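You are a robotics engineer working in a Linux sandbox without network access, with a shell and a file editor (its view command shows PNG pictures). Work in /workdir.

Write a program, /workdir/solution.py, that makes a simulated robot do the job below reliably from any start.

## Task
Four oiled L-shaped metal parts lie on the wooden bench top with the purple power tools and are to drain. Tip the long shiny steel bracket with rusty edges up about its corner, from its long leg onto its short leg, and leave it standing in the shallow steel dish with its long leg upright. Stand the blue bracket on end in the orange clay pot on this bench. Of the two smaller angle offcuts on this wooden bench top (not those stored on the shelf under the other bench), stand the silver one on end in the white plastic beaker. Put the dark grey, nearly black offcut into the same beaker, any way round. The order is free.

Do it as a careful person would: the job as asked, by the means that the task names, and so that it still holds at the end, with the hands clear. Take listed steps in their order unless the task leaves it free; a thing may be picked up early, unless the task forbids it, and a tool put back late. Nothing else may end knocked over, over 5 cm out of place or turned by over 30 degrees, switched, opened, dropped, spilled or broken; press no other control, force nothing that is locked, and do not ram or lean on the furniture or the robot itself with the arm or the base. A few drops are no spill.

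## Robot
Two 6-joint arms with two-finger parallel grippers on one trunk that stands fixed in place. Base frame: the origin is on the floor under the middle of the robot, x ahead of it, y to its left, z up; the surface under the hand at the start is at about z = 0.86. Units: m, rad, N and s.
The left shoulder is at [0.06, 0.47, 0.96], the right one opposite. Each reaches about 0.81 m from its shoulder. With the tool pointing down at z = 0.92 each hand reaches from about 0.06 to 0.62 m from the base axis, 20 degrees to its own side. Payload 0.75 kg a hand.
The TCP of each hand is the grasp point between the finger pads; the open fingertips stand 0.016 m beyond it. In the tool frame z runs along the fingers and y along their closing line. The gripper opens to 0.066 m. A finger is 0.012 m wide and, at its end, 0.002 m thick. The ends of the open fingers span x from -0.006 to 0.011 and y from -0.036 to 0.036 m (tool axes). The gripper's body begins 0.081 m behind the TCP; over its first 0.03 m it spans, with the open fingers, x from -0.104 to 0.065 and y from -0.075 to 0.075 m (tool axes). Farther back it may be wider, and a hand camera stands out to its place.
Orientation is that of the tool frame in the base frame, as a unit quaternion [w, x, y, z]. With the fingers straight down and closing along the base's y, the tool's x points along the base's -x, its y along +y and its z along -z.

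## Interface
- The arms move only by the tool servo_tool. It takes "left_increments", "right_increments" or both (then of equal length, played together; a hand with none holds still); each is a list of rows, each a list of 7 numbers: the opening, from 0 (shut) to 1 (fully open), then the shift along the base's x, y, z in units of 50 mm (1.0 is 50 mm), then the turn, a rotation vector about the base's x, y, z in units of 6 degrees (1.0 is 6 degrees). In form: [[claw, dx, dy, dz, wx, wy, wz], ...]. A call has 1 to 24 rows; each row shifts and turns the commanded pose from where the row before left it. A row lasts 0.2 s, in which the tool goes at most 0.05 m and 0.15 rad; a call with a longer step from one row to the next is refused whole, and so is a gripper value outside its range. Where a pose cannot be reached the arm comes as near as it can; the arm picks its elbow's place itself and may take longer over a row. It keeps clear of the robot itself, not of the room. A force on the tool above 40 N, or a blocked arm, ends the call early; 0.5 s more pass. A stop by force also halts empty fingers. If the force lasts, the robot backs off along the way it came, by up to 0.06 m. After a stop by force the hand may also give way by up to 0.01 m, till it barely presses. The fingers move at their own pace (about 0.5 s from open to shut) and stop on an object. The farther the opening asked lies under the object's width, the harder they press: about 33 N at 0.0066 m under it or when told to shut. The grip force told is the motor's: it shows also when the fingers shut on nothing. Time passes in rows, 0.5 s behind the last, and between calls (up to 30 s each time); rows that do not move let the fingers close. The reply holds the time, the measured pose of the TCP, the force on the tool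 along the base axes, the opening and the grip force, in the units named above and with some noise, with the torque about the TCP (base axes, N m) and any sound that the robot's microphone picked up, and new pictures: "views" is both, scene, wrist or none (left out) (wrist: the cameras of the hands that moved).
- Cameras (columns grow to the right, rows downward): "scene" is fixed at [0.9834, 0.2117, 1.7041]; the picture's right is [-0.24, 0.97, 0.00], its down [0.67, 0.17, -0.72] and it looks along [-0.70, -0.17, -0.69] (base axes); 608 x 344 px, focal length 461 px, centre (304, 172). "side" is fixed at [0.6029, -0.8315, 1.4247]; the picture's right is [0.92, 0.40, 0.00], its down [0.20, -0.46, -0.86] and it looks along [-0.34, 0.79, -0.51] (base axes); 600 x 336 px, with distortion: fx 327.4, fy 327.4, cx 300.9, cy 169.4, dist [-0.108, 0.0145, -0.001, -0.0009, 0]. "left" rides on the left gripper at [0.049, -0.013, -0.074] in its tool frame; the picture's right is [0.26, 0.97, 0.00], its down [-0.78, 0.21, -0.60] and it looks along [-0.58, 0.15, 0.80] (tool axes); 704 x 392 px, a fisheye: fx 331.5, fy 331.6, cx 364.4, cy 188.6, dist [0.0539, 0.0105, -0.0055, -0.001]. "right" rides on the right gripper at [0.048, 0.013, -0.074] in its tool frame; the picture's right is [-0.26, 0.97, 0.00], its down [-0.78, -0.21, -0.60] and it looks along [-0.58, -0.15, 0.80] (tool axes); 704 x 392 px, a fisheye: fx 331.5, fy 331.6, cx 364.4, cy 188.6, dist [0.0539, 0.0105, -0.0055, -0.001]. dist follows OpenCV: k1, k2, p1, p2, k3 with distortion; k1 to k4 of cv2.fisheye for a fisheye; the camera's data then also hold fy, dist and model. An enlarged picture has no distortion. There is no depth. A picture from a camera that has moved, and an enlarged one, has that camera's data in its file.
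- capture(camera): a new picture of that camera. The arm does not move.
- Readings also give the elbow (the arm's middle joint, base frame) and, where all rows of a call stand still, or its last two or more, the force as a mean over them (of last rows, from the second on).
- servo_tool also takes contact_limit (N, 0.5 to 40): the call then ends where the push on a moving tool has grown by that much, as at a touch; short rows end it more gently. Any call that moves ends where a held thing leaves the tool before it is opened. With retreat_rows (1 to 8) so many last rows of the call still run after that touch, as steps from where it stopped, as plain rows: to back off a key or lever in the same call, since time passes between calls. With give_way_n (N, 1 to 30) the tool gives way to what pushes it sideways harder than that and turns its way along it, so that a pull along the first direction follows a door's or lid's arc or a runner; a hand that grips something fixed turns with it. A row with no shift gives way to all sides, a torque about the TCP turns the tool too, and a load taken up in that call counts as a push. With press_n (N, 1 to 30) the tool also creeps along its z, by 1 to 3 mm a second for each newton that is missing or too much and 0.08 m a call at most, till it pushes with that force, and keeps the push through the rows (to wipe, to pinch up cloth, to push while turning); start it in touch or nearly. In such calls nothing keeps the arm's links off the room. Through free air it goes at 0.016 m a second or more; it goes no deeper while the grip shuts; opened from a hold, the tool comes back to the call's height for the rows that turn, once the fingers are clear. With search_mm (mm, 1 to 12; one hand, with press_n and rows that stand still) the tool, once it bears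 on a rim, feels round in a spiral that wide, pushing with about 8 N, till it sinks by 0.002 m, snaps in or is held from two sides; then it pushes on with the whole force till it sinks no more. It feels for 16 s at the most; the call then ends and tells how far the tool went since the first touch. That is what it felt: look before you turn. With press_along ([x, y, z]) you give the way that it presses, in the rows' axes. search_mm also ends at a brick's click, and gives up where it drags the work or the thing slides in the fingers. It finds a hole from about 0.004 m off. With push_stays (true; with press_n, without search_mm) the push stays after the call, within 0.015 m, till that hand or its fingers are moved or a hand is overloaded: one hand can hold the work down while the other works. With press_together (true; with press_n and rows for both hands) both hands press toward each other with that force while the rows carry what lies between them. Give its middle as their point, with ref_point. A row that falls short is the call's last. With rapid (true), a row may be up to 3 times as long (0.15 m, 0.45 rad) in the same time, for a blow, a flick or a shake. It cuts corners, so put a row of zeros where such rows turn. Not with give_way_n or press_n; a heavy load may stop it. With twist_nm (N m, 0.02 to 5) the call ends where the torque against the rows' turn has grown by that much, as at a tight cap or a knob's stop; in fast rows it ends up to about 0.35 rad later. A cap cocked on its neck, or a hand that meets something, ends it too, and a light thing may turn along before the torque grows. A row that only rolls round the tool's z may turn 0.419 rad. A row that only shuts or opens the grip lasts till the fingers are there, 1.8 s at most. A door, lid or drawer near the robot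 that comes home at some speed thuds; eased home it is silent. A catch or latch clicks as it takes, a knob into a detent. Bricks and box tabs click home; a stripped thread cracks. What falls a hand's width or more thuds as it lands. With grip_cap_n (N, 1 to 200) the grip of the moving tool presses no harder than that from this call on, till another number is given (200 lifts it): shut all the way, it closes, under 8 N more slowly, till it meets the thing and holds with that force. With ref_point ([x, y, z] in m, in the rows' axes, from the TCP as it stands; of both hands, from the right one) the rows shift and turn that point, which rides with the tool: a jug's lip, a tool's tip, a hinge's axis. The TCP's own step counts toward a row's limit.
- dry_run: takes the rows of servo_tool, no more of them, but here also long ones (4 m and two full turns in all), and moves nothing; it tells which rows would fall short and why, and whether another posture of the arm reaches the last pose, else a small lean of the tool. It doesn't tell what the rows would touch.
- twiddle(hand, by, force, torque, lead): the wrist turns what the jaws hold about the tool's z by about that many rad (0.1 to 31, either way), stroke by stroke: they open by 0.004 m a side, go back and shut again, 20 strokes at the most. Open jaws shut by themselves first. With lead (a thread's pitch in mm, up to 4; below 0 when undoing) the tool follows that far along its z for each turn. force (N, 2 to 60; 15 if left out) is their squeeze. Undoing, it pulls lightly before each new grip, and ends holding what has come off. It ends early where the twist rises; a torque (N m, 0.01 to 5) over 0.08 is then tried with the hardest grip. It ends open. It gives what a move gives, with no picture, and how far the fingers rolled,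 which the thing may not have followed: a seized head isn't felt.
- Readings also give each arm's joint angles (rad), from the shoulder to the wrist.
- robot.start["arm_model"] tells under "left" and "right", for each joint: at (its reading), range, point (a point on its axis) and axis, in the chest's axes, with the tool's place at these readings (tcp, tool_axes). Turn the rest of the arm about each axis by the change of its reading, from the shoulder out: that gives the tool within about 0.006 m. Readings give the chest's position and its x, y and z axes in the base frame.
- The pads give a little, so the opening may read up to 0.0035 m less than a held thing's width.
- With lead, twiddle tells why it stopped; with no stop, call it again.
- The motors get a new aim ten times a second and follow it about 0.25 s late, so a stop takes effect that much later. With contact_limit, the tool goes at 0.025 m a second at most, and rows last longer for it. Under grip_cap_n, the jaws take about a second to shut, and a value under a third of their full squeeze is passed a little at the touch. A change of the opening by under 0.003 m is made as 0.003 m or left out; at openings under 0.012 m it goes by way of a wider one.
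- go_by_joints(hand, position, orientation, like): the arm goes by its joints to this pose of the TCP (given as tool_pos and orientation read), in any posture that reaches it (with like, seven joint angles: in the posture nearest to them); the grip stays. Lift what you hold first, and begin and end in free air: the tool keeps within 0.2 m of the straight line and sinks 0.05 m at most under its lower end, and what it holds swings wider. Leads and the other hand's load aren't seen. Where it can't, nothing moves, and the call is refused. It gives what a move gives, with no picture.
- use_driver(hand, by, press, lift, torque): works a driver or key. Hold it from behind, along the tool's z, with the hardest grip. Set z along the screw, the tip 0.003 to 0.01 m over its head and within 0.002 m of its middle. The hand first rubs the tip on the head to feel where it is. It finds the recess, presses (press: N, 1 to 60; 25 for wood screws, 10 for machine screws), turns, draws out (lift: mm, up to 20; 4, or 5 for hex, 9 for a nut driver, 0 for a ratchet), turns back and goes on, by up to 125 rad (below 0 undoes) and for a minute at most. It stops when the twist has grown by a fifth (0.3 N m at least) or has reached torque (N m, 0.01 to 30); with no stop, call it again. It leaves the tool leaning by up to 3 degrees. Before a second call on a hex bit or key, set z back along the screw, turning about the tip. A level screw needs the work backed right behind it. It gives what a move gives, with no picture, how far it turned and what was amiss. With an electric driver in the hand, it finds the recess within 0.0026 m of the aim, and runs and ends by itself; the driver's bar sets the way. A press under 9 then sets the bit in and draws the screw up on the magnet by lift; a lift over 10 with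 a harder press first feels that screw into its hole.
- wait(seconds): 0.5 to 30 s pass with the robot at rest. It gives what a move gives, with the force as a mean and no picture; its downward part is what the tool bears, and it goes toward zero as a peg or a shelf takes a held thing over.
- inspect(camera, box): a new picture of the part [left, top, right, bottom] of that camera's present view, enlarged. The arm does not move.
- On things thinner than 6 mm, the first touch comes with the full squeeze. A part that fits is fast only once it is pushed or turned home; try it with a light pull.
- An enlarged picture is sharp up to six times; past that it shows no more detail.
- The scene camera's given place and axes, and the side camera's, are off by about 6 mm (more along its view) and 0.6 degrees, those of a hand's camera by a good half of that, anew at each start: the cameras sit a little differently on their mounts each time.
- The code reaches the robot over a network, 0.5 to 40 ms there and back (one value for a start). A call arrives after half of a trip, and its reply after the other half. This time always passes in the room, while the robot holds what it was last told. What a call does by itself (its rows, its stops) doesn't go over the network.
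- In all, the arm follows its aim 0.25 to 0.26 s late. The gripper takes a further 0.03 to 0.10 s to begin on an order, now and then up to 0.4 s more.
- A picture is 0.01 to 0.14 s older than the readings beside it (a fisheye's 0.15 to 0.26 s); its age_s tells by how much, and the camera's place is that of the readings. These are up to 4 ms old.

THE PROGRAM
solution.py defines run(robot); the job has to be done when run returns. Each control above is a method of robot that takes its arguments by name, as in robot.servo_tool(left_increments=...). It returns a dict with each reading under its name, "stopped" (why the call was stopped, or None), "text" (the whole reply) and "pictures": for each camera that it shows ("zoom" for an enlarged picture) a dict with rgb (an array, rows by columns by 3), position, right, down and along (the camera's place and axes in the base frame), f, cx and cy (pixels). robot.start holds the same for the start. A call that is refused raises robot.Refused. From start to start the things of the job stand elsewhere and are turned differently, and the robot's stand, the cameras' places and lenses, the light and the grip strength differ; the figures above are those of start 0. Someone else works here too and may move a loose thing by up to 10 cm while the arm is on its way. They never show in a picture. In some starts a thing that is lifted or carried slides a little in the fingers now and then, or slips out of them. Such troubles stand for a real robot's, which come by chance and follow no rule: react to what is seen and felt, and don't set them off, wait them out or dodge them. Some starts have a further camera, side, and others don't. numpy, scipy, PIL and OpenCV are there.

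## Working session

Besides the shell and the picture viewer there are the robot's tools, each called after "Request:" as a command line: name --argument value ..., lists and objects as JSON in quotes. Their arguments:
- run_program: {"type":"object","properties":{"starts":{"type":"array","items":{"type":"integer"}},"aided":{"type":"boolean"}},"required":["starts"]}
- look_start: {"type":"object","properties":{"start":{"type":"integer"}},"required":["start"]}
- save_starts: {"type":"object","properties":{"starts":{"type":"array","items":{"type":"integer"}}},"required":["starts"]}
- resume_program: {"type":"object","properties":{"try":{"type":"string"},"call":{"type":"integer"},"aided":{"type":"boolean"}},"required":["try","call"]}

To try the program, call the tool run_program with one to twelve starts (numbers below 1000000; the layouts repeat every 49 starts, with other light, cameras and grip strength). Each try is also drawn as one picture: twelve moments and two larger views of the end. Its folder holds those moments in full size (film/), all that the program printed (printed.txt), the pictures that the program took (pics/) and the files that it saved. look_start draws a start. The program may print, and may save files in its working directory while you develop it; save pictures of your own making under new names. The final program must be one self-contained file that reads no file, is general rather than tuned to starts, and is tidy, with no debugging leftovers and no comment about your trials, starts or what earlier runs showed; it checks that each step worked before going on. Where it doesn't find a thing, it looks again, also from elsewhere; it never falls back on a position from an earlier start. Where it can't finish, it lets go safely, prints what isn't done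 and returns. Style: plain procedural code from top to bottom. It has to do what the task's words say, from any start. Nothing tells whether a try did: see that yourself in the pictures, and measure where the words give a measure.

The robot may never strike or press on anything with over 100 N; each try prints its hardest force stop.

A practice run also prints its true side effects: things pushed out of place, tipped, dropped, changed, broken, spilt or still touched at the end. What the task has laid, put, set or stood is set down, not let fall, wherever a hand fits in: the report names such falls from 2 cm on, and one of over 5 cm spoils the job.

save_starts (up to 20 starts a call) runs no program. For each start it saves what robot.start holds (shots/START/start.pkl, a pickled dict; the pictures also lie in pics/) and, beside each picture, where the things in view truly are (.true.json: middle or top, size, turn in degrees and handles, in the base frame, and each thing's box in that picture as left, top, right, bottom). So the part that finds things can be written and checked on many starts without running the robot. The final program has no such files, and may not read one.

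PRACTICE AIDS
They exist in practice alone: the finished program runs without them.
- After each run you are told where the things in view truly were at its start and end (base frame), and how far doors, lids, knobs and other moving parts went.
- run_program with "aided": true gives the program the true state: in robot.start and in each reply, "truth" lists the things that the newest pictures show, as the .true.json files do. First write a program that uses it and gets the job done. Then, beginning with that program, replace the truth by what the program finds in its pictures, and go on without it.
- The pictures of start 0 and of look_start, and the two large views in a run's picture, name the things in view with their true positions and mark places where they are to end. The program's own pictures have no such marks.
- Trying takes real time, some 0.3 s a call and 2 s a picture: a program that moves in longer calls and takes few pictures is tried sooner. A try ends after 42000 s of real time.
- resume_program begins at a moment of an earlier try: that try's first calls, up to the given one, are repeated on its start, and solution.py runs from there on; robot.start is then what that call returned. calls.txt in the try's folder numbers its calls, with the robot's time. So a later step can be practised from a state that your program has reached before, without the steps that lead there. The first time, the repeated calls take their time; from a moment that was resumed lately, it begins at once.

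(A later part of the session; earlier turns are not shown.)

```bash
cd /workdir; cat src/1_base.py src/2_world.py
```

```text
"""Stand four L-shaped metal parts in a dish, a clay pot and a beaker.

The things are found by matching their shapes to the pictures. One Kalman filter holds their
poses together with the errors of the cameras and of the arms, so each look also calibrates
the arm that took it. Grips, placings and paths are chosen by reach and clearance, and each
step is checked by sight and by the finger readings before the next one begins.
"""
from contextlib import suppress
from types import SimpleNamespace as Record

import cv2
import numpy as np
from numpy.linalg import inv, norm
from scipy.sparse.csgraph import dijkstra
from scipy.spatial.distance import cdist
from scipy.spatial.transform import Rotation

DEG = np.pi / 180
UP = np.array([0.0, 0.0, 1.0])
BENCH_Z = 0.86

# ---------------------------------------------------------------- the things

# Leg A, leg B, width, thickness. A part's frame lies in the middle of its outer corner,
# with x along leg A, z along leg B and y along the corner.
PARTS = {
    "steel": (0.160, 0.050, 0.040, 0.005),
    "blue": (0.110, 0.045, 0.040, 0.005),
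    "silver": (0.030, 0.030, 0.160, 0.003),
    "dark": (0.030, 0.030, 0.160, 0.003),
}
BRACKETS, OFFCUTS = ("steel", "blue"), ("silver", "dark")
# Outer profile as (radius, height), wall thickness, and the height at which a part stands.
CUPS = {
    "dish": Record(profile=[(0.035, 0.0), (0.055, 0.031)], wall=0.002, seat=0.005),
    "pot": Record(profile=[(0.032, 0.0), (0.0455, 0.070), (0.0495, 0.071), (0.051, 0.0935)],
                  wall=0.006, seat=0.020),
    "beaker": Record(profile=[(0.050, 0.0), (0.0578, 0.1413)], wall=0.003, seat=0.005),
}
GOAL = {"steel": "dish", "blue": "pot", "silver": "beaker", "dark": "beaker"}
COLOUR = {"steel": "steel", "blue": "blue", "silver": "grey", "dark": "dark",
          "dish": "grey", "pot": "clay", "beaker": "grey", "bench": "purple"}
TWO_COLOURS = {"steel": ("grey", "clay"), "bench": ("purple", "pale")}
TITLE = {"steel": "the steel bracket", "blue": "the blue bracket", "silver": "the silver offcut",
         "dark": "the dark offcut", "dish": "the steel dish", "pot": "the clay pot",
         "beaker": "the beaker", "bench": "the bench with the purple tools"}

# The bench's own outfit, which is located in the pictures by its purple tools. Each block is
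# (middle, half size, turn in degrees, rounding), from the point under the drill's chuck.
BARRELS = [((0.100, -0.036, 0.176), (0.068, 0.024, 0.024), -20, 0.004),   # drill
           ((0.059, -0.209, 0.176), (0.044, 0.024, 0.024), -10, 0.004)]   # heat gun
BATTEN = ((0.000, 0.156, 0.020), (0.035, 0.130, 0.020), 0, 0.0)
OUTFIT = [BATTEN] + BARRELS + [
    ((0.000, 0.156, 0.050), (0.000, 0.120, 0.010), 0, 0.005),      # the batten's screws
    ((0.014, -0.005, 0.176), (0.018, 0.000, 0.000), -20, 0.020),   # chuck
    ((-0.040, 0.015, 0.176), (0.022, 0.000, 0.000), -20, 0.003),   # bit
    ((-0.049, -0.190, 0.176), (0.015, 0.005, 0.005), -10, 0.006),  # nozzle
    ((-0.008, -0.197, 0.176), (0.011, 0.011, 0.011), -10, 0.014),
    ((0.124, -0.221, 0.176), (0.008, 0.020, 0.020), -10, 0.013),   # back of the heat gun
    ((0.122, -0.044, 0.108), (0.012, 0.000, 0.040), -20, 0.018),   # handles
    ((0.065, -0.210, 0.108), (0.016, 0.000, 0.040), -10, 0.018),
    ((0.120, -0.043, 0.034), (0.044, 0.029, 0.030), -20, 0.004),   # feet
    ((0.065, -0.209, 0.034), (0.044, 0.029, 0.030), -10, 0.004),
    ((0.095, -0.561, 0.170), (0.080, 0.005, 0.012), 5, 0.026),     # glue gun
    ((0.120, -0.560, 0.075), (0.045, 0.030, 0.075), 5, 0.004),
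    ((0.000, 0.566, 0.018), (0.036, 0.056, 0.018), 0, 0.0),        # sponge
    ((-0.008, 0.756, 0.013), (0.043, 0.085, 0.013), 0, 0.0),       # trimmer guard
    ((0.240, 0.450, 0.030), (0.150, 0.330, 0.030), 0, 0.0),        # battery packs
]
FREE_TOP = ((-0.315, -0.58), (0.06, 0.66))   # the corners of the bare part of the top

# ---------------------------------------------------------------- the robot

HANDS = ("left", "right")
SHOULDER = {"left": np.array([0.06, 0.47, 0.96]), "right": np.array([0.06, -0.47, 0.96])}
SIGN = {"left": np.array([-1.0, 1, 1, -1, 1, -1]), "right": np.ones(6)}
UPPER_ARM, FOREARM, WRIST, ELBOW_SKEW = 0.30585, 0.300, 0.1998, 0.19595
JOINT_LOW = np.array([-2.00, -1.70, 0.55, -2.90, 0.22, -2.93])
JOINT_HIGH = np.array([2.00, 1.15, 2.90, 2.90, 2.10, 2.93])
STRETCHED = 0.9   # below this elbow angle, the joints' friction reads as a large force
FULL_OPENING = 0.066
HAND_CAMERA = np.array([0.049, 0.0, -0.074])
FINGERTIP = np.array([0.003, 0.0, 0.0165])
# Cross-sections of a finger: z, x from and to, y from and to (beyond half the opening).
FINGER = np.array([(0.0165, -0.0025, 0.0085, 0.0000, 0.0012),
                   (-0.0420, -0.0235, 0.0295, 0.0045, 0.0250),
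                   (-0.0750, -0.0200, 0.0240, 0.0060, 0.0260)])
GRIPPER = [
    ((-0.008, 0.0, -0.0865), (0.030, 0.076, 0.0125), 0, 0.0),     # rail
    ((0.044, 0.0, -0.080), (0.024, 0.028, 0.012), 0, 0.0),        # camera
    ((-0.071, 0.0, -0.118), (0.041, 0.023, 0.021), 0, 0.0),       # bracket opposite
    ((0.000, 0.0, -0.157), (0.032, 0.032, 0.058), 0, 0.0),        # motor and wrist
]
STAND = [
    ((-0.02, 0.0, 0.80), (0.18, 0.58, 0.035), 0, 0.0),
    ((-0.17, 0.0, 1.25), (0.0, 0.0, 0.45), 0, 0.035),
    ((0.06, 0.47, 0.88), (0.0, 0.0, 0.03), 0, 0.075),
    ((0.06, -0.47, 0.88), (0.0, 0.0, 0.03), 0, 0.075),
]


# ---------------------------------------------------------------- geometry

def pose(rotation=np.eye(3), position=(0.0, 0.0, 0.0)):
    """4x4 poses from rotations and positions; like most of what follows, it takes stacks."""
    rotation, position = np.asarray(rotation), np.asarray(position, float)
    out = np.zeros(np.broadcast_shapes(rotation.shape[:-2], position.shape[:-1]) + (4, 4))
    out[..., :3, :3], out[..., :3, 3], out[..., 3, 3] = rotation, position, 1
    return out


def turn(axis, angle):
    angle = np.asarray(angle, float)
    j, k = (axis + 1) % 3, (axis + 2) % 3
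    out = np.zeros(angle.shape + (3, 3))
    out[..., axis, axis] = 1
    out[..., j, j] = out[..., k, k] = np.cos(angle)
    out[..., k, j], out[..., j, k] = np.sin(angle), -np.sin(angle)
    return out


def rotation_of(vector):
    vector = np.asarray(vector, float)
    return Rotation.from_rotvec(vector.reshape(-1, 3)).as_matrix().reshape(vector.shape + (3,))


def vector_of(rotation):
    flat = rotation[..., :3, :3].reshape(-1, 3, 3)
    return Rotation.from_matrix(flat).as_rotvec().reshape(rotation.shape[:-2] + (3,))


def twist(six, about=np.zeros(3)):
    """The motion of a shift (first three numbers) and a turn about a point (last three)."""
    rotation = rotation_of(six[..., 3:])
    return pose(rotation, six[..., :3] + about - rotation @ about)


def apply(frame, points):
    points = np.asarray(points, float)
    if points.ndim == 1:
        return frame[..., :3, :3] @ points + frame[..., :3, 3]
    return points @ np.swapaxes(frame[..., :3, :3], -1, -2) + frame[..., None, :3, 3]


def raised(frame, height):
    return pose(position=np.multiply.outer(height, UP)) @ frame


def unit(vectors):
    return vectors / (norm(vectors, axis=-1, keepdims=True) + 1e-12)


def ramp(value, zero, one):
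    return np.clip((value - zero) / (one - zero), 0, 1)


def grid(*axes):
    return np.stack(np.meshgrid(*axes, indexing="ij"), -1).reshape(-1, len(axes))


def without(table, key):
    return {other: value for other, value in table.items() if other != key}


def tool_pose(point, heading, lean, anchor=FINGERTIP):
    """The tool with its anchor at a point, its camera facing the heading, leaning back."""
    rotation = turn(2, heading) @ turn(1, np.pi - np.asarray(lean))
    return pose(rotation, point - (rotation @ np.asarray(anchor)[..., None])[..., 0])


def forward(hand, joints):
    """The tool's pose and the elbow's place for joint angles."""
    q = joints * SIGN[hand]
    waist = turn(2, q[..., 0])
    elbow = SHOULDER[hand] + UPPER_ARM * (waist @ turn(1, q[..., 1] + ELBOW_SKEW))[..., 2]
    forearm = waist @ turn(1, q[..., 1] + q[..., 2])
    tool = forearm @ turn(2, q[..., 3]) @ turn(1, q[..., 4]) @ turn(2, q[..., 5])
    return pose(tool, elbow + FOREARM * forearm[..., 2] + WRIST * tool[..., 2]), elbow


def inverse(hand, tool):
    """Joint angles with the elbow up; out of reach, the elbow comes out straight."""
    wrist = tool[..., :3, 3] - WRIST * tool[..., :3, 2] - SHOULDER[hand]
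    waist = np.arctan2(wrist[..., 1], wrist[..., 0])
    cosine = ((wrist ** 2).sum(-1) - UPPER_ARM ** 2 - FOREARM ** 2) / (2 * UPPER_ARM * FOREARM)
    bend = np.arccos(np.clip(cosine, -1, 1))
    lift = (np.arctan2(norm(wrist[..., :2], axis=-1), wrist[..., 2])
            - np.arctan2(FOREARM * np.sin(bend), UPPER_ARM + FOREARM * np.cos(bend)))
    m = np.swapaxes(turn(2, waist) @ turn(1, lift + bend), -1, -2) @ tool[..., :3, :3]
    return SIGN[hand] * np.stack([
        waist, lift - ELBOW_SKEW, bend + ELBOW_SKEW, np.arctan2(m[..., 1, 2], m[..., 0, 2]),
        np.arccos(np.clip(m[..., 2, 2], -1, 1)), np.arctan2(m[..., 2, 1], -m[..., 2, 0])], -1)


# ---------------------------------------------------------------- solids

def blocks(table, frame=np.eye(4)):
    """Rounded boxes as (pose, half size, rounding)."""
    return [(frame @ pose(turn(2, yaw * DEG), middle), np.array(half), rounding)
            for middle, half, yaw, rounding in table]


def part_blocks(name, frame=np.eye(4)):
    a, b, width, t = PARTS[name]
    return blocks([((a / 2, 0, t / 2), (a / 2, width / 2, t / 2), 0, 0.0),
                   ((t / 2, 0, b / 2), (t / 2, width / 2, b / 2), 0, 0.0)], frame)


def block_points(solids, step):
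    """Points that fill the cores of rounded boxes."""
    return np.vstack([apply(frame, grid(*[np.linspace(-h, h, int(np.ceil(2 * h / step)) + 1)
                                          for h in half])) for frame, half, _ in solids])


def part_points(name):
    points = block_points(part_blocks(name), 0.011)
    return points[np.unique(np.round(points / 0.006), axis=0, return_index=True)[1]]


PART_POINTS = {name: part_points(name) for name in PARTS}
CORNERS = {name: block_points(part_blocks(name), 1) for name in PARTS}


def middle_of(name):
    return np.array([PARTS[name][0] / 2, 0, PARTS[name][1] / 2]) if name in PARTS else np.zeros(3)


def finger_section(z):
    return np.stack([np.interp(-z, -FINGER[:, 0], FINGER[:, k]) for k in range(1, 5)], -1)


def arm_blocks(hand, tool, elbow, opening):
    solids = blocks(GRIPPER, tool)
    for z in np.arange(0.0115, -0.075, -0.01):
        x0, x1, y0, y1 = finger_section(z - 0.002)
        x, y, half = (x0 + x1) / 2, (opening + y0 + y1) / 2, ((x1 - x0) / 2, (y1 - y0) / 2, 0.005)
        solids += blocks([((x, side * y, z), half, 0, 0.0) for side in (-1, 1)], tool)
    for start, end in ((SHOULDER[hand], elbow), (elbow, apply(tool, (0, 0, -WRIST)))):
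        along = unit(end - start)
        across = unit(np.cross(along, (0.01, 1, 0)))
        frame = pose(np.array([along, across, np.cross(along, across)]).T, (start + end) / 2)
        solids.append((frame, np.array([norm(end - start) / 2, 0, 0]), 0.04))
    return solids


def block_distance(solids, points):
    best = np.full(points.shape[:-1], 1.0)
    for frame, half, rounding in solids:
        d = np.abs((points - frame[:3, 3]) @ frame[:3, :3]) - half
        out = np.maximum(d, 0)
        inside = np.minimum(np.maximum(np.maximum(d[..., 0], d[..., 1]), d[..., 2]), 0)
        best = np.minimum(best, np.sqrt(np.einsum("...i,...i", out, out)) + inside - rounding)
    return best


def wall_distance(name, frame, points):
    cup, local = CUPS[name], (points - frame[:3, 3]) @ frame[:3, :3]
    foot, rim = np.array(cup.profile[0]), np.array(cup.profile[-1])
    radius = np.hypot(local[..., 0], local[..., 1]) + cup.wall / 2
    offset = np.stack([radius, local[..., 2]], -1) - foot
    share = np.clip(offset @ (rim - foot) / ((rim - foot) ** 2).sum(), 0, 1)
    return norm(offset - share[..., None] * (rim - foot), axis=-1) - cup.wall / 2


def behind_blocks(solids, eye, points, margin):
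    """Which points are hidden from the eye by the boxes, grown by a margin."""
    back = inv(np.array([frame for frame, _, _ in solids]))[:, :3]
    half = np.array([half + rounding + margin for _, half, rounding in solids])[..., None]
    start = back[..., :3] @ points.T + back[..., 3:]
    ray = back[..., :3] @ (eye - points).T + 1e-12
    middle, reach = -start / ray, half / np.abs(ray)
    enter, leave = (middle - reach).max(1), (middle + reach).min(1)
    return ((enter < leave) & (leave > 0) & (enter < 0.9)).any(0)


def behind_wall(name, eye, points):
    """Which points are hidden by a cup's wall; all is given in the cup's frame."""
    (r0, _), (r1, height) = CUPS[name].profile[0], CUPS[name].profile[-1]
    ray, slope = eye - points, (r1 - r0) / height
    radius = r0 - 0.001 + slope * points[:, 2]
    a = (ray[:, :2] ** 2).sum(1) - (slope * ray[:, 2]) ** 2
    b = (points[:, :2] * ray[:, :2]).sum(1) - radius * slope * ray[:, 2]
    square = b * b - a * ((points[:, :2] ** 2).sum(1) - radius ** 2)
    t = (np.outer([-1, 1], np.sqrt(np.maximum(square, 0))) - b) / a
    z = points[:, 2] + t * ray[:, 2]
    between = (t * norm(ray, axis=1) > 0.004) & (t < 1)
    return ((square > 0) & between & (z > 0) & (z < height)).any(0)


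# ---------------------------------------------------------------- what is known

# Each unknown is six numbers: joint errors, or a shift and a turn, with these spreads.
ARM_SPREAD = {
    " joints": [0.6 * DEG] * 3 + [2.5 * DEG] * 3,
    " base": [0.005] * 3 + [0.1 * DEG] * 3,
    " drift": [0.002] * 3 + [0.35 * DEG] * 3,
    "": [0.005] * 3 + [0.35 * DEG] * 3,   # the camera on its mount
}
SPREAD = {**{camera: [0.007] * 3 + [0.6 * DEG] * 3 for camera in ("scene", "side")},
          **{hand + kind: spread for hand in HANDS for kind, spread in ARM_SPREAD.items()},
          **{name: [0.0] * 6 for name in COLOUR}}
SLOT = {name: slice(6 * k, 6 * k + 6) for k, name in enumerate(SPREAD)}
LYING = [0.012, 0.012, 0.0003, 0.2 * DEG, 0.2 * DEG, 8 * DEG]
SQUARE = [0.015, 0.015, 0.0003, 0.05 * DEG, 0.05 * DEG, 1 * DEG]
NUDGED = [0.002, 0.002, 0.0, 0.0, 0.0, DEG]
LOOSE = [0.006, 0.006, 0.004, 5 * DEG, 5 * DEG, 5 * DEG]
ASKEW = [0.008, 0.008, 0.004, 8 * DEG, 8 * DEG, 6 * DEG]
STOOD = [0.004, 0.004, 0.002, 4 * DEG, 4 * DEG, 4 * DEG]
GRIPPED = [0.003, 0.0005, 0.003, DEG, 4 * DEG, DEG]
SLIPPED = [0.007, 0.001, 0.007, 1.5 * DEG, 6 * DEG, 1.5 * DEG]


def new_world(robot):
    spread = np.concatenate(list(SPREAD.values()))
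    w = Record(robot=robot, reply=robot.start, x=np.zeros(len(spread)), cov=np.diag(spread ** 2),
               things={}, lost={}, unchecked=[], arms={}, fixed={}, moving=HANDS[0],
               random=np.random.default_rng(0))
    for hand in HANDS:
        w.arms[hand] = Record(aim=read_joints(w, hand), slack=np.zeros(6), push=np.zeros(6),
                              opening=FULL_OPENING, holding=0.0, sighted=False, goal=None,
                              failed=[])
    for camera in ("scene", "side"):
        if camera in robot.start["pictures"]:
            w.fixed[camera] = robot.start["pictures"][camera]
    return w


def read_joints(w, hand):
    return inverse(hand, read_tool(w, hand))


def read_tool(w, hand):
    rotation = Rotation.from_quat(np.roll(w.reply[hand + "_orientation"], -1)).as_matrix()
    return pose(rotation, w.reply[hand + "_tool_pos"])


def tool_at(w, hand, joints=None, x=None):
    """Where the tool truly is at these joint readings (by default, the present ones)."""
    joints = read_joints(w, hand) if joints is None else joints
    x = w.x if x is None else x
    return (twist(x[..., SLOT[hand + " base"]], SHOULDER[hand])
            @ forward(hand, joints + x[..., SLOT[hand + " joints"]])[0]
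            @ twist(x[..., SLOT[hand + " drift"]]))


def joints_for(w, hand, tool):
    """The joint readings at which the tool truly has this pose."""
    base = twist(w.x[SLOT[hand + " base"]], SHOULDER[hand])
    drift = twist(w.x[SLOT[hand + " drift"]])
    return inverse(hand, inv(base) @ tool @ inv(drift)) - w.x[SLOT[hand + " joints"]]


def set_thing(w, name, frame, spread, hand=None):
    """Note a thing's pose in the room, or in the tool's frame of the hand that holds it."""
    about = FINGERTIP if hand else apply(frame, middle_of(name))
    w.things[name] = Record(frame=frame, about=about, hand=hand)
    w.x[SLOT[name]] = w.cov[SLOT[name]] = w.cov[:, SLOT[name]] = 0
    loosen(w, name, spread)


def loosen(w, name, spread):
    w.cov[SLOT[name], SLOT[name]] += np.diag(np.square(spread))


def where(w, name, x=None):
    x = w.x if x is None else x
    if name in HANDS:
        return tool_at(w, name, x=x)
    thing = w.things[name]
    frame = twist(x[..., SLOT[name]], thing.about) @ thing.frame
    return tool_at(w, thing.hand, x=x) @ frame if thing.hand else frame


def load_of(w, hand):
    return next((name for name, thing in w.things.items() if thing.hand == hand), None)


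def grip_on(w, name):
    """The tool's pose in the frame of the part that it holds."""
    return inv(where(w, name)) @ where(w, w.things[name].hand)


def fade_drift(w, hand, moved):
    """The part of an arm's error that depends on its posture is forgotten as it moves."""
    slot, keep = SLOT[hand + " drift"], np.exp(-moved / 0.5)
    w.x[slot] *= keep
    w.cov[slot] *= keep
    w.cov[:, slot] *= keep
    loosen(w, hand + " drift", np.array(SPREAD[hand + " drift"]) * np.sqrt(1 - keep ** 2))


def arm_solids(w, hand):
    return arm_blocks(hand, where(w, hand), forward(hand, read_joints(w, hand))[1],
                      w.reply[hand + "_width"])


def long_axis(name, frame):
    return frame[..., :3, 0 if name in BRACKETS else 1]


def height_of(name, frame):
    """How far a part's lowest point is above the top."""
    return apply(frame, CORNERS[name])[:, 2].min() - BENCH_Z


def in_cup(w, name):
    """Whether a part stands free with its lower end down in its cup."""
    if name not in w.things or GOAL[name] not in w.things or w.things[name].hand:
        return False
    frame, cup = inv(where(w, GOAL[name])) @ where(w, name), CUPS[GOAL[name]]
    points = apply(frame, PART_POINTS[name])
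    low = points[points[:, 2] < points[:, 2].min() + 0.012].mean(0)
    return (abs(long_axis(name, frame)[2]) > np.cos((10 if name == "steel" else 35) * DEG)
            and norm(low[:2]) < cup.profile[0][0] and low[2] < cup.seat + 0.025)


def contents(w, cup):
    return [name for name in PARTS if GOAL[name] == cup and in_cup(w, name)]
```

```bash
cd /workdir; cat src/5_move.py
```

```text
# ---------------------------------------------------------------- moving

class Setback(Exception):
    """A step didn't go as planned; the hand gets clear and the step is planned anew."""


def command_for(w, hand, joints):
    """The pose to ask for so that the joints come to these readings: they sag under the arm's
    weight, and friction makes them trail on the side that they come from."""
    tool, elbow = forward(hand, joints)
    outward = turn(2, joints[0] * SIGN[hand][0])[:, 0]
    points = np.array([elbow, apply(tool, (0, 0, -WRIST)), tool[:3, 3]])
    lever = (0.25, 0.5, 0.25) @ ((points - SHOULDER[hand]) @ outward)
    sag = np.array([0, -lever * (4.0 if load_of(w, hand) else 3.4), -0.4, 0, 0, 0])
    friction = np.array([0.15, 0.42 + 1.7 * abs(lever), 0.36, 0.16, 0.18, 0.14])
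    return forward(hand, joints + (sag + w.arms[hand].push * friction) * DEG)[0]


def send(w, hand, rows, **options):
    arm, before, w.moving = w.arms[hand], read_joints(w, hand), hand
    rows = [[float(np.clip(arm.opening / FULL_OPENING, 0, 1)), *map(float, row)] for row in rows]
    w.reply = w.robot.servo_tool(**{hand + "_increments": rows}, **options)
    fade_drift(w, hand, norm(read_joints(w, hand) - before))
    if w.reply["stopped"] or "out of reach" in w.reply["text"]:
        arm.aim = read_joints(w, hand)
        arm.slack = arm.push = np.array([0.0, 1, 1, 0, 0, 0])
        raise Setback(w.reply["stopped"] or "out of the arm's reach")


def paced(hand, path, speed):
    """Joint readings along a path, a row apart, with a gentle start and end."""
    legs = [np.linspace(a, b, 12, endpoint=False) for a, b in zip(path, path[1:])]
    fine = np.vstack(legs + [path[-1]])
    lengths = np.maximum(norm(np.diff(forward(hand, fine)[0][:, :3, 3], axis=0), axis=1),
                         np.abs(np.diff(fine, axis=0)).max(1) / 4.5) + 1e-9
    gone = np.cumsum(lengths) - lengths / 2
    pace = np.minimum(speed, 0.003 + np.sqrt(0.008 * np.minimum(gone, lengths.sum() - gone)))
    times = np.append(0, np.cumsum(lengths / pace))
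    rows = np.linspace(0, times[-1], int(times[-1] + 0.8) + 1 + (times[-1] < 0.2))[1:]
    return np.column_stack([np.interp(rows, times, angles) for angles in fine.T])


def in_turns(here, step, slack):
    """A step as postures, each with its push against friction. Near full stretch, a shoulder and
    an elbow that pushed opposite ways would trip the force stop; there they move in turns."""
    if min(here[2], step[2]) > STRETCHED or slack[1] * slack[2] > -0.2:
        return [(step, slack)]
    rising, sinking = (1, 2) if slack[1] < 0 else (2, 1)
    count = int((np.abs(step - here)[1:3] / (0.6 * DEG, 1.2 * DEG)).min()) + 1
    half, alone = (step - here) / (2 * count), np.eye(6) - np.cos(here[3]) * np.eye(6)[4]
    ahead = half[rising] * alone[rising] - half[sinking] * alone[sinking]
    postures = []
    for joints in np.linspace(here, step, count + 1)[1:]:
        postures += 2 * [(joints - half + ahead, slack * (np.arange(6) != sinking))]
        postures += 2 * [(joints, slack * (np.arange(6) != rising))]
    return postures


def play(w, hand, path, speed, start=None, with_slack=True):
    """Move through these joint readings at so many metres a row. The path is counted from the
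    present readings, so that an error left over is made good, unless a start is given."""
    arm = w.arms[hand]
    here = read_joints(w, hand) if start is None else start
    last, rows, marks = command_for(w, hand, here), [], []
    for step in paced(hand, np.vstack([here, path]), speed):
        if with_slack:
            arm.slack = np.clip(arm.slack + (step - here) / (0.12 * DEG), -1, 1)
        for joints, arm.push in in_turns(here, step, arm.slack):
            tool = command_for(w, hand, joints)
            row = np.append((tool - last)[:3, 3] / 0.05, vector_of(tool @ inv(last)) / (6 * DEG))
            pieces = int(max(norm(row[:3]) / 0.9, norm(row[3:]) / 1.35)) + 1
            rows += [row / pieces] * pieces
            marks += [tool] * pieces
            last = tool
        here = step
    arm.aim = here
    for k in range(0, len(rows), 23):
        send(w, hand, rows[k:k + 23] + [np.zeros(6)])
        behind = inv(marks[k:k + 23][-1]) @ read_tool(w, hand)
        if norm(behind[:3, 3]) > 0.06 or norm(vector_of(behind)) > 0.3:
            raise Setback("the arm didn't follow")


def move_through(w, hand, tools, speed):
    path = joints_for(w, hand, np.array(tools))
    steps = np.diff(np.vstack([read_joints(w, hand), path]), axis=0)
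    w.arms[hand].goal = path[-1]
    if (np.minimum(path - JOINT_LOW, JOINT_HIGH - path) < -0.11).any() or np.abs(steps).max() > 1.0:
        raise Setback("out of the arm's reach")
    play(w, hand, path, speed)


def move_straight(w, hand, tool, speed=0.012):
    here = where(w, hand)
    six = np.append(tool[:3, 3] - here[:3, 3], vector_of(tool @ inv(here)))
    count = int(max(norm(six[:3]) / speed, norm(six[3:]) / 0.06)) + 1
    shares = np.arange(1, count + 1) / count
    move_through(w, hand, twist(np.outer(shares, six), here[:3, 3]) @ here, speed)


def settle(w, hand, tool, point=FINGERTIP, tolerance=0.0018):
    """Nudge the joints until a point of the tool is where it should be; height matters less."""
    goal = joints_for(w, hand, tool)
    for _ in range(6):
        here, now = read_joints(w, hand), where(w, hand)
        miss = (apply(now, point) - apply(tool, point)) * (1, 1, 0.6)
        if norm(miss) < tolerance and norm(vector_of(now @ inv(tool))) < DEG:
            break
        if np.abs(goal - here).max() > 0.25:
            raise Setback("the arm didn't get there")
        play(w, hand, [np.where(np.abs(goal - here) > 0.08 * DEG, goal, here)], 0.012)


def set_fingers(w, hand, opening, rows=3, **options):
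    w.arms[hand].opening = opening
    send(w, hand, np.zeros((rows, 6)), **options)


def touch_down(w, hand, tool, point, beyond=0.012):
    """Lower the tool toward a pose until it stops following, and leave it barely pressing.
    Before it has begun to sink, it may only be friction that holds it."""
    step, level = 0.002, apply(tool, point)[2]
    heights = [apply(where(w, hand), point)[2] - level]
    origin = read_joints(w, hand)
    offset = origin - joints_for(w, hand, raised(tool, heights[0]))
    for height in np.arange(heights[0] - step, -beyond - 0.025, -step):
        play(w, hand, [joints_for(w, hand, raised(tool, height)) + offset], 0.01, origin)
        origin = w.arms[hand].aim
        heights.append(apply(where(w, hand), point)[2] - level)
        stalled = sum(earlier < heights[-1] + 0.0009 for earlier in heights[:-1])
        sunk, near = heights[0] - heights[-1] > 0.002, heights[-1] < 0.005
        if stalled >= ((2 if near else 3) if sunk else 7) and heights[-1] - height > 0.004:
            back = raised(tool, heights[-1] - 0.001)
            play(w, hand, [joints_for(w, hand, back) + offset], 0.01, origin, with_slack=False)
            return
        if heights[-1] < -beyond:
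            break
    raise Setback("felt nothing underneath")


def find_path(w, hand, goal, upright):
    """A clear way to the goal's joint readings, over a map of likely postures; or None."""
    room, opening = obstacles(w, hand), max(w.reply[hand + "_width"], w.arms[hand].opening)
    load = load_of(w, hand)
    held = inv(grip_on(w, load)) if load else None

    def clearance(tools):
        gaps = np.minimum(hand_clearance(room, hand, tools, opening),
                          apply(tools, FINGERTIP)[:, 2] - BENCH_Z)
        if load:
            points = apply(tools @ held, PART_POINTS[load])
            gaps = np.min([gaps, distance(room, points), points[..., 2].min(-1) - BENCH_Z], 0)
        if upright:
            gaps[np.abs(long_axis(load, tools @ held)[:, 2]) < np.cos(20 * DEG)] = -1
        return gaps

    ends = np.array([read_joints(w, hand), goal])
    end_tools = tool_at(w, hand, ends)
    end_gaps = clearance(end_tools)
    if end_gaps.min() == -1 and upright:
        return None

    def allowed(joints, widening):
        """The gap has to widen with the distance from the ends of the way."""
        tools = tool_at(w, hand, joints)
        away = (norm(tools[:, None, :3, 3] - end_tools[:, :3, 3], axis=-1)
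                + 0.1 * norm(tools[:, None, :3, :3] - end_tools[:, :3, :3], axis=(-1, -2)))
        return clearance(tools) >= np.minimum((end_gaps + widening * away - 0.003).min(1), 0.022)

    heights = (0.025, 0.05, 0.09, 0.14, 0.2)
    lifted = joints_for(w, hand, np.array([raised(end_tools @ pose(position=(0, 0, -back)), height)
                                           for back in (0, 0.04) for height in heights]))
    swung = [ends - (0, 2 * height, 0, 0, 0, 0) for height in heights]   # by the shoulder alone
    lowest = np.maximum(JOINT_LOW, (-9, -9, STRETCHED + 0.02, -9, -9, -9))
    lifted = np.clip(np.vstack([lifted, swung]), lowest, JOINT_HIGH)
    for count, widening in ((400 if load else 60, 0.25), (400, 0.25), (400, 0.12), (400, 0.06)):
        picks, share = w.random.integers(len(lifted), size=(2, count)), w.random.random((count, 1))
        nodes = lifted[picks[0], 0] * share + lifted[picks[1], 1] * (1 - share)
        scatter = w.random.standard_normal((count, 6)) * w.random.random((count, 1))
        nodes += scatter * (0.3, 0.3, 0.3, 0.5, 0.4, 0.5)
        if upright:
            tools = tool_at(w, hand, nodes)
            along = long_axis(load, tools @ held)
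            level = rotation_of(np.cross(along, UP) * np.sign(along[:, 2:]))
            nodes = joints_for(w, hand, pose(level @ tools[:, :3, :3], tools[:, :3, 3]))
        nodes = np.vstack([lifted.reshape(-1, 6), np.clip(nodes, lowest, JOINT_HIGH)])
        nodes = np.vstack([ends, nodes[allowed(nodes, widening)]])
        lengths = norm((nodes[:, None] - nodes) * (1.5, 1.5, 1.2, 0.5, 0.7, 0.35), axis=-1)
        graph, cleared = lengths ** 1.3 + 0.12, set()
        if load:
            places = apply(tool_at(w, hand, nodes) @ held, middle_of(load))
            risk = fall_risk(w, np.linspace(places[:, None], places, 7)).mean(0)
            graph += 3 * lengths * risk
        for _ in range(count + 150):
            total, previous = dijkstra(graph, indices=1, return_predecessors=True)
            if not np.isfinite(total[0]):
                break
            route = [0]
            while route[-1] != 1:
                route.append(previous[route[-1]])
            for i, j in set(zip(route, route[1:])) - cleared:
                leg = np.linspace(nodes[i], nodes[j], int(lengths[i, j] / 0.03) + 3)
                if allowed(leg, widening).all():
                    cleared.add((i, j))
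                else:
                    graph[i, j] = graph[j, i] = 0
            if cleared.issuperset(zip(route, route[1:])):
                return nodes[route[1:]]
    return None


def travel(w, hand, tool, upright=False):
    """Take a hand to a pose by a clear way; a part that can swivel is kept upright if it can be.
    Near the cups the hand goes in short stages, and sees after each that they are still there."""
    goal = w.arms[hand].goal = joints_for(w, hand, tool)
    path = find_path(w, hand, goal, upright)
    if path is None and upright:
        path = find_path(w, hand, goal, False)
    if path is None:
        raise Setback("no clear way")
    steps = paced(hand, np.vstack([read_joints(w, hand), path]), 0.012)
    tools = tool_at(w, hand, steps)
    moves = np.diff(apply(tools, BODY[:, :3]), axis=0, prepend=apply(tools[:1], BODY[:, :3]))
    gone = np.cumsum(norm(np.minimum(moves, (1, 1, 0)), axis=-1).mean(1))   # rising doesn't count
    first = 0
    for k in range(len(steps)):
        cups = cups_nearby(w, hand, tools[k])
        if k == len(steps) - 1 or (cups and gone[first] + 0.045 < gone[k] < gone[-1] - 0.015):
            play(w, hand, steps[first:k + 1], 0.022 if load_of(w, hand) else 0.032)
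            watch_cups(w, hand, cups)
            first = k + 1


def other_hand(hand):
    return HANDS[1 - HANDS.index(hand)]


def park(w, hand):
    """Take a hand up and out to its own side."""
    tool = tool_pose((0.29, 1.15 * SHOULDER[hand][1], 1.17), 0.0, 15 * DEG)
    if norm(where(w, hand)[:3, 3] - tool[:3, 3]) > 0.05:
        travel(w, hand, tool)


# ---------------------------------------------------------------- looking

def zoom_on(w, camera, point, reach):
    """An enlarged view of a fixed camera around a point, or None if it doesn't see it."""
    picture = w.fixed[camera]
    axes = np.array([picture[k] for k in ("right", "down", "along")])
    local = axes @ (point - picture["position"])
    pixel, size = project(picture, local), np.array(picture["rgb"].shape[1::-1])
    if not in_picture(picture, pixel):
        return None
    half = np.minimum(reach * picture["f"] / norm(local) * size / size[1], size / 2)
    pixel = np.clip(pixel, half, size - half)
    box = [int(value) for value in np.append(pixel - half, pixel + half)]
    return new_view(w, camera, w.robot.inspect(camera=camera, box=box)["pictures"]["zoom"])


def take_views(w, hand, point, reach=0.13):
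    views = [zoom_on(w, camera, point, reach) for camera in w.fixed]
    if hand:
        views.append(new_view(w, hand, w.robot.capture(camera=hand)["pictures"][hand]))
    return [view for view in views if view]


def freeze(w, views):
    """Keep views for use after the arm has moved on."""
    for view in views:
        if view.camera in HANDS:
            view.drift = w.x[SLOT[view.camera + " drift"]].copy()
    return views


def place_of(w, name):
    point = CUPS[name].profile[-1][1] / 2 * UP if name in CUPS else middle_of(name)
    return apply(where(w, name), point)


def better_pose(w, views, name, watched):
    """A pose at which a thing shows clearly better than at the noted one, or None."""
    thing, (seen, share) = w.things[name], support(w, views, name)
    if thing.hand:
        if watched and share < 0.55:
            return try_poses(w, views, name, swivelled_poses(thing.frame), SLIPPED, 0.4, thing.hand)
    elif name in PARTS and in_cup(w, name):
        if watched and share < 0.45:
            frame = search_cup(w, views, name, where(w, name), 0.5)
            if frame is None and share < 0.3:
                return search(w, views, name, resting_poses(name), 0.6)
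            return frame
    elif watched and share < (0.72 if name in PARTS else 0.55):
        return search(w, views, name, resting_poses(name)[:1 if share > 0.5 else None])
    elif seen > 0.25 and share < 0.4:
        return search(w, views, name, resting_poses(name), 0.62)
    return None


def has_gone(w, views, name):
    """Whether a thing that should show plainly on the top doesn't."""
    if w.things[name].hand or (name in PARTS and in_cup(w, name)):
        return False
    seen, share = support(w, views, name)
    return seen > 0.15 and share < 0.33


def lose(w, name):
    w.lost[name] = where(w, name)
    del w.things[name]


def observe(w, views, watched=()):
    """Bring what is known up to date with new pictures. The watched things, and any that
    plainly aren't where they were, are sought anew."""
    hands = [view.camera for view in views if view.camera in HANDS]
    for view in views:
        if view.camera in hands:
            fit_fingers(w, view)
    fingers = [hand for hand in hands if w.arms[hand].sighted and w.reply[hand + "_width"] > 0.06]
    for name in watched:
        if not w.things[name].hand:
            lengthwise = np.abs(long_axis(name, where(w, name))) * (1, 1, 0) * (name in PARTS)
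            loosen(w, name, NUDGED + np.append(0.006 * lengthwise, np.zeros(3)))
    before = remembered(w)
    update(w, views, list(w.things) + fingers)
    poses = {name: better_pose(w, views, name, name in watched)
             for name in without(w.things, "bench")}
    moved = {name: frame for name, frame in poses.items() if frame is not None}
    gone = [name for name in watched if name not in moved and has_gone(w, views, name)]
    if moved or gone:
        w.x, w.cov, w.things = before
        for name, frame in moved.items():
            for part in contents(w, name):
                set_thing(w, part, frame @ inv(where(w, name)) @ where(w, part), LOOSE)
            hand, level = w.things[name].hand, name in CUPS or has_room(w, name, frame)
            set_thing(w, name, frame, SLIPPED if hand else LYING if level else LOOSE, hand)
        for name in gone:
            lose(w, name)
        update(w, views, list(w.things) + fingers)
    if gone:
        raise Setback(TITLE[gone[0]] + " isn't where it was")


def look(w, hand, watched, point=None):
    observe(w, take_views(w, hand, place_of(w, watched[0]) if point is None else point), watched)


def watch_cups(w, hand, cups):
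    """Glance at cups with the fixed cameras, and look closely if one seems to have been moved."""
    places = {cup: place_of(w, cup) for cup in cups}
    views = take_views(w, None, np.mean(list(places.values()), 0), 0.2) if cups else []
    for cup in cups:
        seen, share = support(w, views, cup)
        if seen > 0.15 and share < 0.55:
            observe(w, take_views(w, hand, places[cup], 0.2), [cup])
            if norm(place_of(w, cup) - places[cup]) > 0.008:
                w.arms[hand].goal = None
                raise Setback(TITLE[cup] + " isn't where it was")


def viewpoints(w, hand, point):
    """Poses from which a hand's camera sees a point between the open fingers, the best first."""
    heading, lean, height = grid(np.arange(-180, 180, 15) * DEG, np.arange(-20, 51, 10) * DEG,
                                 [1.10, 1.14, 1.18]).T
    rotation = tool_pose(np.zeros(3), heading, lean)[:, :3, :3]
    sight = rotation @ unit(np.array([-0.55, 0, 0.83]))
    eye = point + sight * ((height + 0.08 - point[2]) / np.minimum(sight[:, 2], -0.1))[:, None]
    tools = pose(rotation, eye - rotation @ HAND_CAMERA)
    joints = joints_for(w, hand, tools)
    costs = (strain(joints) + 12 * norm(eye - point, axis=1)
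             + 0.25 * np.abs(joints - read_joints(w, hand)).sum(1))
    good = np.isfinite(costs)
    tools, costs, eye = tools[good], costs[good], eye[good]
    costs[hand_clearance(obstacles(w, hand), hand, tools, FULL_OPENING) < 0.035] = np.inf
    around = point + grid([-0.05, 0, 0.05], [-0.05, 0, 0.05], [0.01])
    outfit = blocks(OUTFIT[1:], where(w, "bench"))
    costs += [4 * behind_blocks(outfit, place, around, 0.005).mean() for place in eye]
    return tools[np.argsort(costs)[:np.isfinite(costs).sum()]]


def go_and_see(w, hand, point, watched=(), rank=0):
    """Look at a point with the fixed cameras and, from nearby, with an empty hand's camera."""
    tools = viewpoints(w, hand, point)
    if len(tools):
        park(w, other_hand(hand))
        travel(w, hand, tools[min(rank, len(tools) - 1)])
        if w.arms[hand].opening < FULL_OPENING:
            set_fingers(w, hand, FULL_OPENING)
    views = take_views(w, hand, point, 0.15)
    observe(w, views, watched)
    return freeze(w, views)


def nearer_hand(point):
    return min(HANDS, key=lambda hand: norm(point - SHOULDER[hand]))


SEARCH_ORDER = ("pot", "beaker", "blue", "dark", "dish", "steel", "silver")


def note(w, views, name, frame, spread):
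    """Note a thing at the pose that a search gave, if it gave one."""
    if frame is not None:
        set_thing(w, name, frame, spread)
        update(w, views, [name])


def find(w, views, name, rotations):
    note(w, views, name, search(w, views, name, rotations), SQUARE if name == "bench" else LYING)


def find_fallen(w, views, name):
    """Seek a missing thing that may lie any way up, or with one end or side on something."""
    find(w, views, name, resting_poses(name))
    if name in PARTS and (name not in w.things or support(w, views, name)[1] < 0.85):
        note(w, views, name, search_propped(w, views, name), LOOSE)


def first_look(w):
    """Find the bench, and roughly the things on it, before the hands go near."""
    pictures = w.robot.start["pictures"]
    for hand in HANDS:
        fit_fingers(w, new_view(w, hand, pictures[hand]))
    fixed = [new_view(w, camera, pictures[camera]) for camera in w.fixed]
    find(w, fixed, "bench", [np.eye(3)])
    for y in (0.5, 0.3):
        if "bench" not in w.things:
            for hand in HANDS:
                lookout = (0.33, np.copysign(y, SHOULDER[hand][1]), 1.2)
                move_straight(w, hand, tool_pose(lookout, 0.0, 0.8))
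            fixed = [new_view(w, camera, w.robot.capture(camera=camera)["pictures"][camera])
                     for camera in (*w.fixed, *HANDS)]
            find(w, fixed, "bench", [np.eye(3)])
    for name in SEARCH_ORDER if "bench" in w.things else ():
        find(w, fixed, name, [np.eye(3)])


def survey(w, count):
    """Look over the top with both hands, which also calibrates them, and seek all that is
    missing or shows badly. Each further survey looks from other places."""
    views = []
    for hand, y in (("right", 0.08), ("right", -0.2), ("left", 0.2), ("left", 0.48)):
        views += go_and_see(w, hand, apply(where(w, "bench"), (-0.17, y, 0.02)), rank=14 * count)
    for name in SEARCH_ORDER:
        settled = name not in w.things or (in_cup(w, name) if name in PARTS else contents(w, name))
        if not settled and support(w, views, name)[1] < (0.72 if name in PARTS else 0.6):
            del w.things[name]
    for name in SEARCH_ORDER:
        if name not in w.things and count:
            find_fallen(w, views, name)
        elif name not in w.things:
            find(w, views, name, [np.eye(3)])
    for name, twin in (OFFCUTS, OFFCUTS[::-1]):
        if name not in w.things and twin in w.things:   # one may have been taken for the other
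            kept = remembered(w)
            set_thing(w, name, where(w, twin), STOOD if in_cup(w, twin) else LYING)
            del w.things[twin]
            find(w, views, twin, resting_poses(twin)[:1])
            if twin not in w.things:
                w.x, w.cov, w.things = kept


def find_in_cup(w, views, name, frame):
    """Seek a part in its cup, if it was last over the cup or in it."""
    if GOAL.get(name) in w.things:
        if norm((apply(frame, middle_of(name)) - place_of(w, GOAL[name]))[:2]) < 0.07:
            drop = height_of(name, frame) - CUPS[GOAL[name]].seat
            note(w, views, name, search_cup(w, views, name, raised(frame, -drop), 0.4), LOOSE)


def seek(w, name, frame):
    """Look for a thing around the place where it was last; unless it shows plainly, look
    again from elsewhere."""
    point = np.append(apply(frame, middle_of(name))[:2], BENCH_Z + 0.03)
    views = []
    for rank in (0, 25):
        w.things.pop(name, None)
        views += go_and_see(w, nearer_hand(point), point, rank=rank)
        find_in_cup(w, views, name, frame)
        find_fallen(w, views, name)
        if name in w.things:
            seen, share = support(w, views, name)
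            if seen * (share - 0.35) > 0.25:
                return
```

```bash
cd /workdir; cat src/6_task.py
```

```text
# ---------------------------------------------------------------- the steps

TIPPING_FORCE = {"steel": 12, "blue": 8, "silver": 10, "dark": 10}


def holds(w, hand):
    """Whether the opening still is that of the grip."""
    holding = w.arms[hand].holding
    return abs(w.reply[hand + "_width"] - holding) < max(0.0013, 0.15 * holding)


def check_grip(w, hand):
    if not holds(w, hand):
        raise Setback(TITLE[load_of(w, hand)] + " has slipped out")


def check_load(w, hand, watched=(), point=None, spread=GRIPPED):
    """See how the part sits in the fingers now."""
    check_grip(w, hand)
    loosen(w, load_of(w, hand), spread)
    look(w, hand, [load_of(w, hand), *watched], point)


def pick(w, plan):
    """Bring the hand over the part, look, come down on it and grip it."""
    hand, name, planned = plan.hand, plan.name, where(w, plan.name)

    def target():
        look(w, hand, [name])
        frame = where(w, name)
        if shifted(planned, frame, name) > 0.012:
            w.arms[hand].goal = None
            raise Setback(TITLE[name] + " isn't where it was")
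        room = obstacles(w, hand, [name])
        if hand_clearance(room, hand, raised(frame @ plan.grip, [0, 0.02]), plan.opening).min() < 0:
            raise Setback("no room for the fingers at " + TITLE[name])
        return frame @ plan.grip

    park(w, other_hand(hand))
    w.arms[hand].opening = plan.opening
    travel(w, hand, above(planned @ plan.grip))
    tool = raised(target(), 0.028)
    move_straight(w, hand, tool)
    settle(w, hand, tool)
    tool = target()
    on_top = apply(tool, FINGERTIP)[2] < BENCH_Z + 0.006
    move_straight(w, hand, raised(tool, 0.01 * on_top), 0.008)
    settle(w, hand, raised(tool, 0.01 * on_top))
    if on_top:
        touch_down(w, hand, tool, FINGERTIP)
    force = TIPPING_FORCE[name] if plan.kind == "tip" else 200
    set_fingers(w, hand, 0.0, 7, grip_cap_n=force)
    if w.reply[hand + "_width"] > plan.width + 0.003:   # a light grip may stick on the top
        set_fingers(w, hand, 0.0, 5, grip_cap_n=200)
        set_fingers(w, hand, 0.0, grip_cap_n=force)
    w.arms[hand].holding = w.reply[hand + "_width"]
    if not plan.width - 0.0022 < w.arms[hand].holding < plan.width + 0.003:
        raise Setback("the fingers missed " + TITLE[name])
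    frame = inv(where(w, hand)) @ where(w, name)
    squaring = np.cross(frame[:3, :3] @ plan.grip[:3, 1], (0, 1, 0))
    frame = twist(np.append(np.zeros(3), squaring), FINGERTIP) @ frame
    frame[1, 3] -= apply(frame @ plan.grip, FINGERTIP)[1]
    set_thing(w, name, frame, [0.002, 0.0007, 0.002, 1.5 * DEG, 2 * DEG, 1.5 * DEG], hand)


def tip_up(w, plan):
    """Swing the gripped end up about the far corner, which stays pressed onto the top, in stages
    with a look after each. The light grip lets the part swivel; it is tightened at the end."""
    hand, name, lean = plan.hand, plan.name, plan.first
    anchor = apply(inv(plan.grip), plan.point)
    for stage, rows in enumerate((7, 10, 18, 18, 18)):
        frame, point = where(w, name), apply(grip_on(w, name), anchor)
        parts, angles, ahead = tipping_arc(name, frame, point, plan.axis, plan.slide,
                                           np.linspace(0, 1, 19))
        if stage > 2 and abs(angles[-1]) < 3 * DEG:
            break
        down = np.clip(height_of(name, frame) + 0.001, 0, 0.01) * (stage > 0)
        points = apply(parts, point) - np.outer(ramp(np.arange(19), 0, 5), down * UP)
        tools = tipping_tools(points, angles, ahead, plan.facing, lean, plan.last, anchor)
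        move_through(w, hand, tools[1:rows + 1], 0.009)
        lean = np.arcsin(plan.facing * ahead @ tools[rows, :3, 2])
        set_thing(w, name, inv(tools[rows]) @ raised(parts[rows], -down), GRIPPED, hand)
        check_load(w, hand)
    set_fingers(w, hand, 0.0, grip_cap_n=200)
    w.arms[hand].holding = w.reply[hand + "_width"]
    move_straight(w, hand, raised(where(w, hand), 0.028), 0.008)


def take_up(w, plan):
    pick(w, plan)
    if plan.kind == "tip":
        tip_up(w, plan)
    else:
        move_straight(w, plan.hand, above(where(w, plan.hand)), 0.01)
    check_load(w, plan.hand)


def let_go(w, hand, width):
    """Loosen the grip by degrees, so that the part settles before the fingers leave it."""
    name = load_of(w, hand)
    for force in (10, 3):
        set_fingers(w, hand, 0.0, grip_cap_n=force)
    set_thing(w, name, where(w, name), STOOD)
    set_fingers(w, hand, w.reply[hand + "_width"] + 0.005)
    set_fingers(w, hand, release_opening(width), grip_cap_n=200)


def hover_over_cup(w, plan):
    """Carry the held part over its cup. Gives the pose that it is to have in the cup's frame."""
    hand, name, cup = plan.hand, plan.name, GOAL[plan.name]
    for _ in range(4):
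        grip = grip_on(w, name)
        costs, stood = placings(w, hand, name, grip[None], plan.width)
        if not np.isfinite(costs[0]):
            raise Setback("no way into " + TITLE[cup])
        hover = raised(where(w, cup) @ stood[0], hover_height(cup))
        travel(w, hand, hover @ grip, plan.kind == "tip")
        check_load(w, hand, [cup, *contents(w, cup)], over_rim(w, cup))
        cost = stand_costs(w, hand, name, stood, grip_on(w, name)[None], plan.width)[0, 0]
        hover = raised(where(w, cup) @ stood[0], hover_height(cup))
        if cost < costs[0] + 2 and shifted(hover, where(w, name), name) < 0.025:
            return stood[0]
    raise Setback("can't line up with " + TITLE[cup])


def over_rim(w, cup):
    return apply(where(w, cup), (0, 0, CUPS[cup].profile[-1][1] + 0.03))


def stand_in_cup(w, plan):
    """Lower the held part into its cup until it stands, and let go."""
    hand, name, cup = plan.hand, plan.name, GOAL[plan.name]
    stood = hover_over_cup(w, plan)

    def lower_to(height, tolerance):
        grip = grip_on(w, name)
        tool = where(w, cup) @ stood @ grip
        foot = apply(inv(grip), foot_frame(name, grip[:3, 3])[:3, 3])
        move_straight(w, hand, raised(tool, height), 0.01)
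        settle(w, hand, raised(tool, height), foot, tolerance)
        check_grip(w, hand)
        return tool, foot

    hover = hover_height(cup) - 0.006
    for _ in range(3):
        lower_to(hover, 0.002)
        check_load(w, hand, [cup], over_rim(w, cup))
        miss = shifted(raised(where(w, cup) @ stood, hover), where(w, name), name)
        if miss > 0.025:
            raise Setback("can't line up with " + TITLE[cup])
        if miss < 0.006:
            break
    touch_down(w, hand, *lower_to(0.012, 0.0015), 0.022)
    w.unchecked = [other for other in CUPS if other == cup or contents(w, other)]
    let_go(w, hand, plan.width)
    move_straight(w, hand, withdrawn(where(w, hand)), 0.008)
    check_cup(w, hand, cup, name)


def check_cup(w, hand, cup, *names):
    w.unchecked.remove(cup)
    if cup in w.things:
        watched = list(dict.fromkeys([cup, *names, *contents(w, cup)]))
        go_and_see(w, hand, over_rim(w, cup), watched)


def lay_down(w, plan, spot):
    """Lay the held part on the top."""
    hand, name = plan.hand, plan.name
    if spot is None:
        raise Setback("no place to put " + TITLE[name] + " down")
    travel(w, hand, above(spot @ grip_on(w, name)), plan.kind == "tip")
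    check_load(w, hand)
    if distance(obstacles(w, hand), apply(spot[None], PART_POINTS[name]))[0] < 0.008:
        raise Setback("the place is taken")
    tool = spot @ grip_on(w, name)
    move_straight(w, hand, raised(tool, 0.01), 0.01)
    settle(w, hand, raised(tool, 0.01), tolerance=0.003)
    touch_down(w, hand, tool, FINGERTIP, 0.015)
    let_go(w, hand, plan.width)
    set_thing(w, name, spot, LYING)
    move_straight(w, hand, above(where(w, hand)))
    look(w, hand, [name])


def set_down_here(w, plan):
    """The last resort: lower the held part onto whatever is under it, and let go."""
    hand, name = plan.hand, plan.name
    touch_down(w, hand, raised(where(w, hand), -height_of(name, where(w, name))), FINGERTIP, 0.03)
    let_go(w, hand, plan.width)
    lose(w, name)
    move_straight(w, hand, withdrawn(where(w, hand)), 0.008)


def deliver(w, plan, attempt):
    """Bring the held part where the plan wants it; failing that, put it down again."""
    if plan.kind == "shift" and attempt == 0:
        lay_down(w, plan, plan.spot)
    elif plan.kind != "shift" and attempt < 2 and GOAL[plan.name] in w.things:
        stand_in_cup(w, plan)
    elif attempt < 5:
        lay_down(w, plan, spot_aside(w, plan))
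    else:
        set_down_here(w, plan)


def get_clear(w):
    """After a setback: note what has left the fingers, and lift the hand off what it touches."""
    hand, arm = w.moving, w.arms[w.moving]
    if arm.goal is not None:
        arm.failed.append(arm.goal)
    if load_of(w, hand) and not holds(w, hand):
        lose(w, load_of(w, hand))
    load = load_of(w, hand)
    if load or arm.opening == 0:
        opening = 0.0 if load else release_opening(max(arm.holding, w.reply[hand + "_width"]))
        set_fingers(w, hand, opening, grip_cap_n=200)
    tools = raised(where(w, hand), np.arange(0, 0.13, 0.03))
    gaps = hand_clearance(obstacles(w, hand), hand, tools, w.reply[hand + "_width"])
    for tool, gap, before in zip(tools[1:], gaps[1:], gaps):
        high, stretched = tool[2, 3] > BENCH_Z + 0.27, joints_for(w, hand, tool)[2] < 0.7
        if high or stretched or gap < min(before, 0.01) - 0.002:
            return
        move_straight(w, hand, tool, 0.008)
        if gap > 0.004 and not set(CUPS) & set(w.lost):
            return


def parts_to_do(w):
    return [name for name in PARTS
            if name in w.things and GOAL[name] in w.things and not in_cup(w, name)]


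def work(w):
    """Take the next step that the state of things calls for, until there is none left."""
    plan, attempts, surveys = None, 0, 0
    for step in range(90):
        missing = len(w.things) < len(COLOUR)
        try:
            if plan and load_of(w, plan.hand):
                attempts += 1
                deliver(w, plan, attempts - 1)
            elif step > 80:
                return
            elif w.lost:
                seek(w, *w.lost.popitem())
            elif surveys == 0 or (missing and surveys < 3):
                surveys += 1
                survey(w, surveys - 1)
            elif plan := next_plan(w, parts_to_do(w)):
                attempts = 0
                take_up(w, plan)
            elif w.unchecked:
                cup = w.unchecked[0]
                check_cup(w, nearer_hand(place_of(w, cup)) if cup in w.things else None, cup)
            elif surveys < 5 and not all(in_cup(w, name) for name in PARTS):
                surveys += 1
                survey(w, surveys - 1)
            else:
                return
        except (Setback, w.robot.Refused) as setback:
            print(f"Setback: {setback}")
            with suppress(Setback, w.robot.Refused):
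                get_clear(w)


def run(robot):
    w = new_world(robot)
    with suppress(Setback, robot.Refused):
        first_look(w)
    if "bench" in w.things:
        work(w)
        for hand in HANDS * 2:
            with suppress(Setback, robot.Refused):
                park(w, hand)
    for name in PARTS:
        state = "Done" if in_cup(w, name) else "Not done"
        print(f"{state}: {TITLE[name]} standing in {TITLE[GOAL[name]]}")
```

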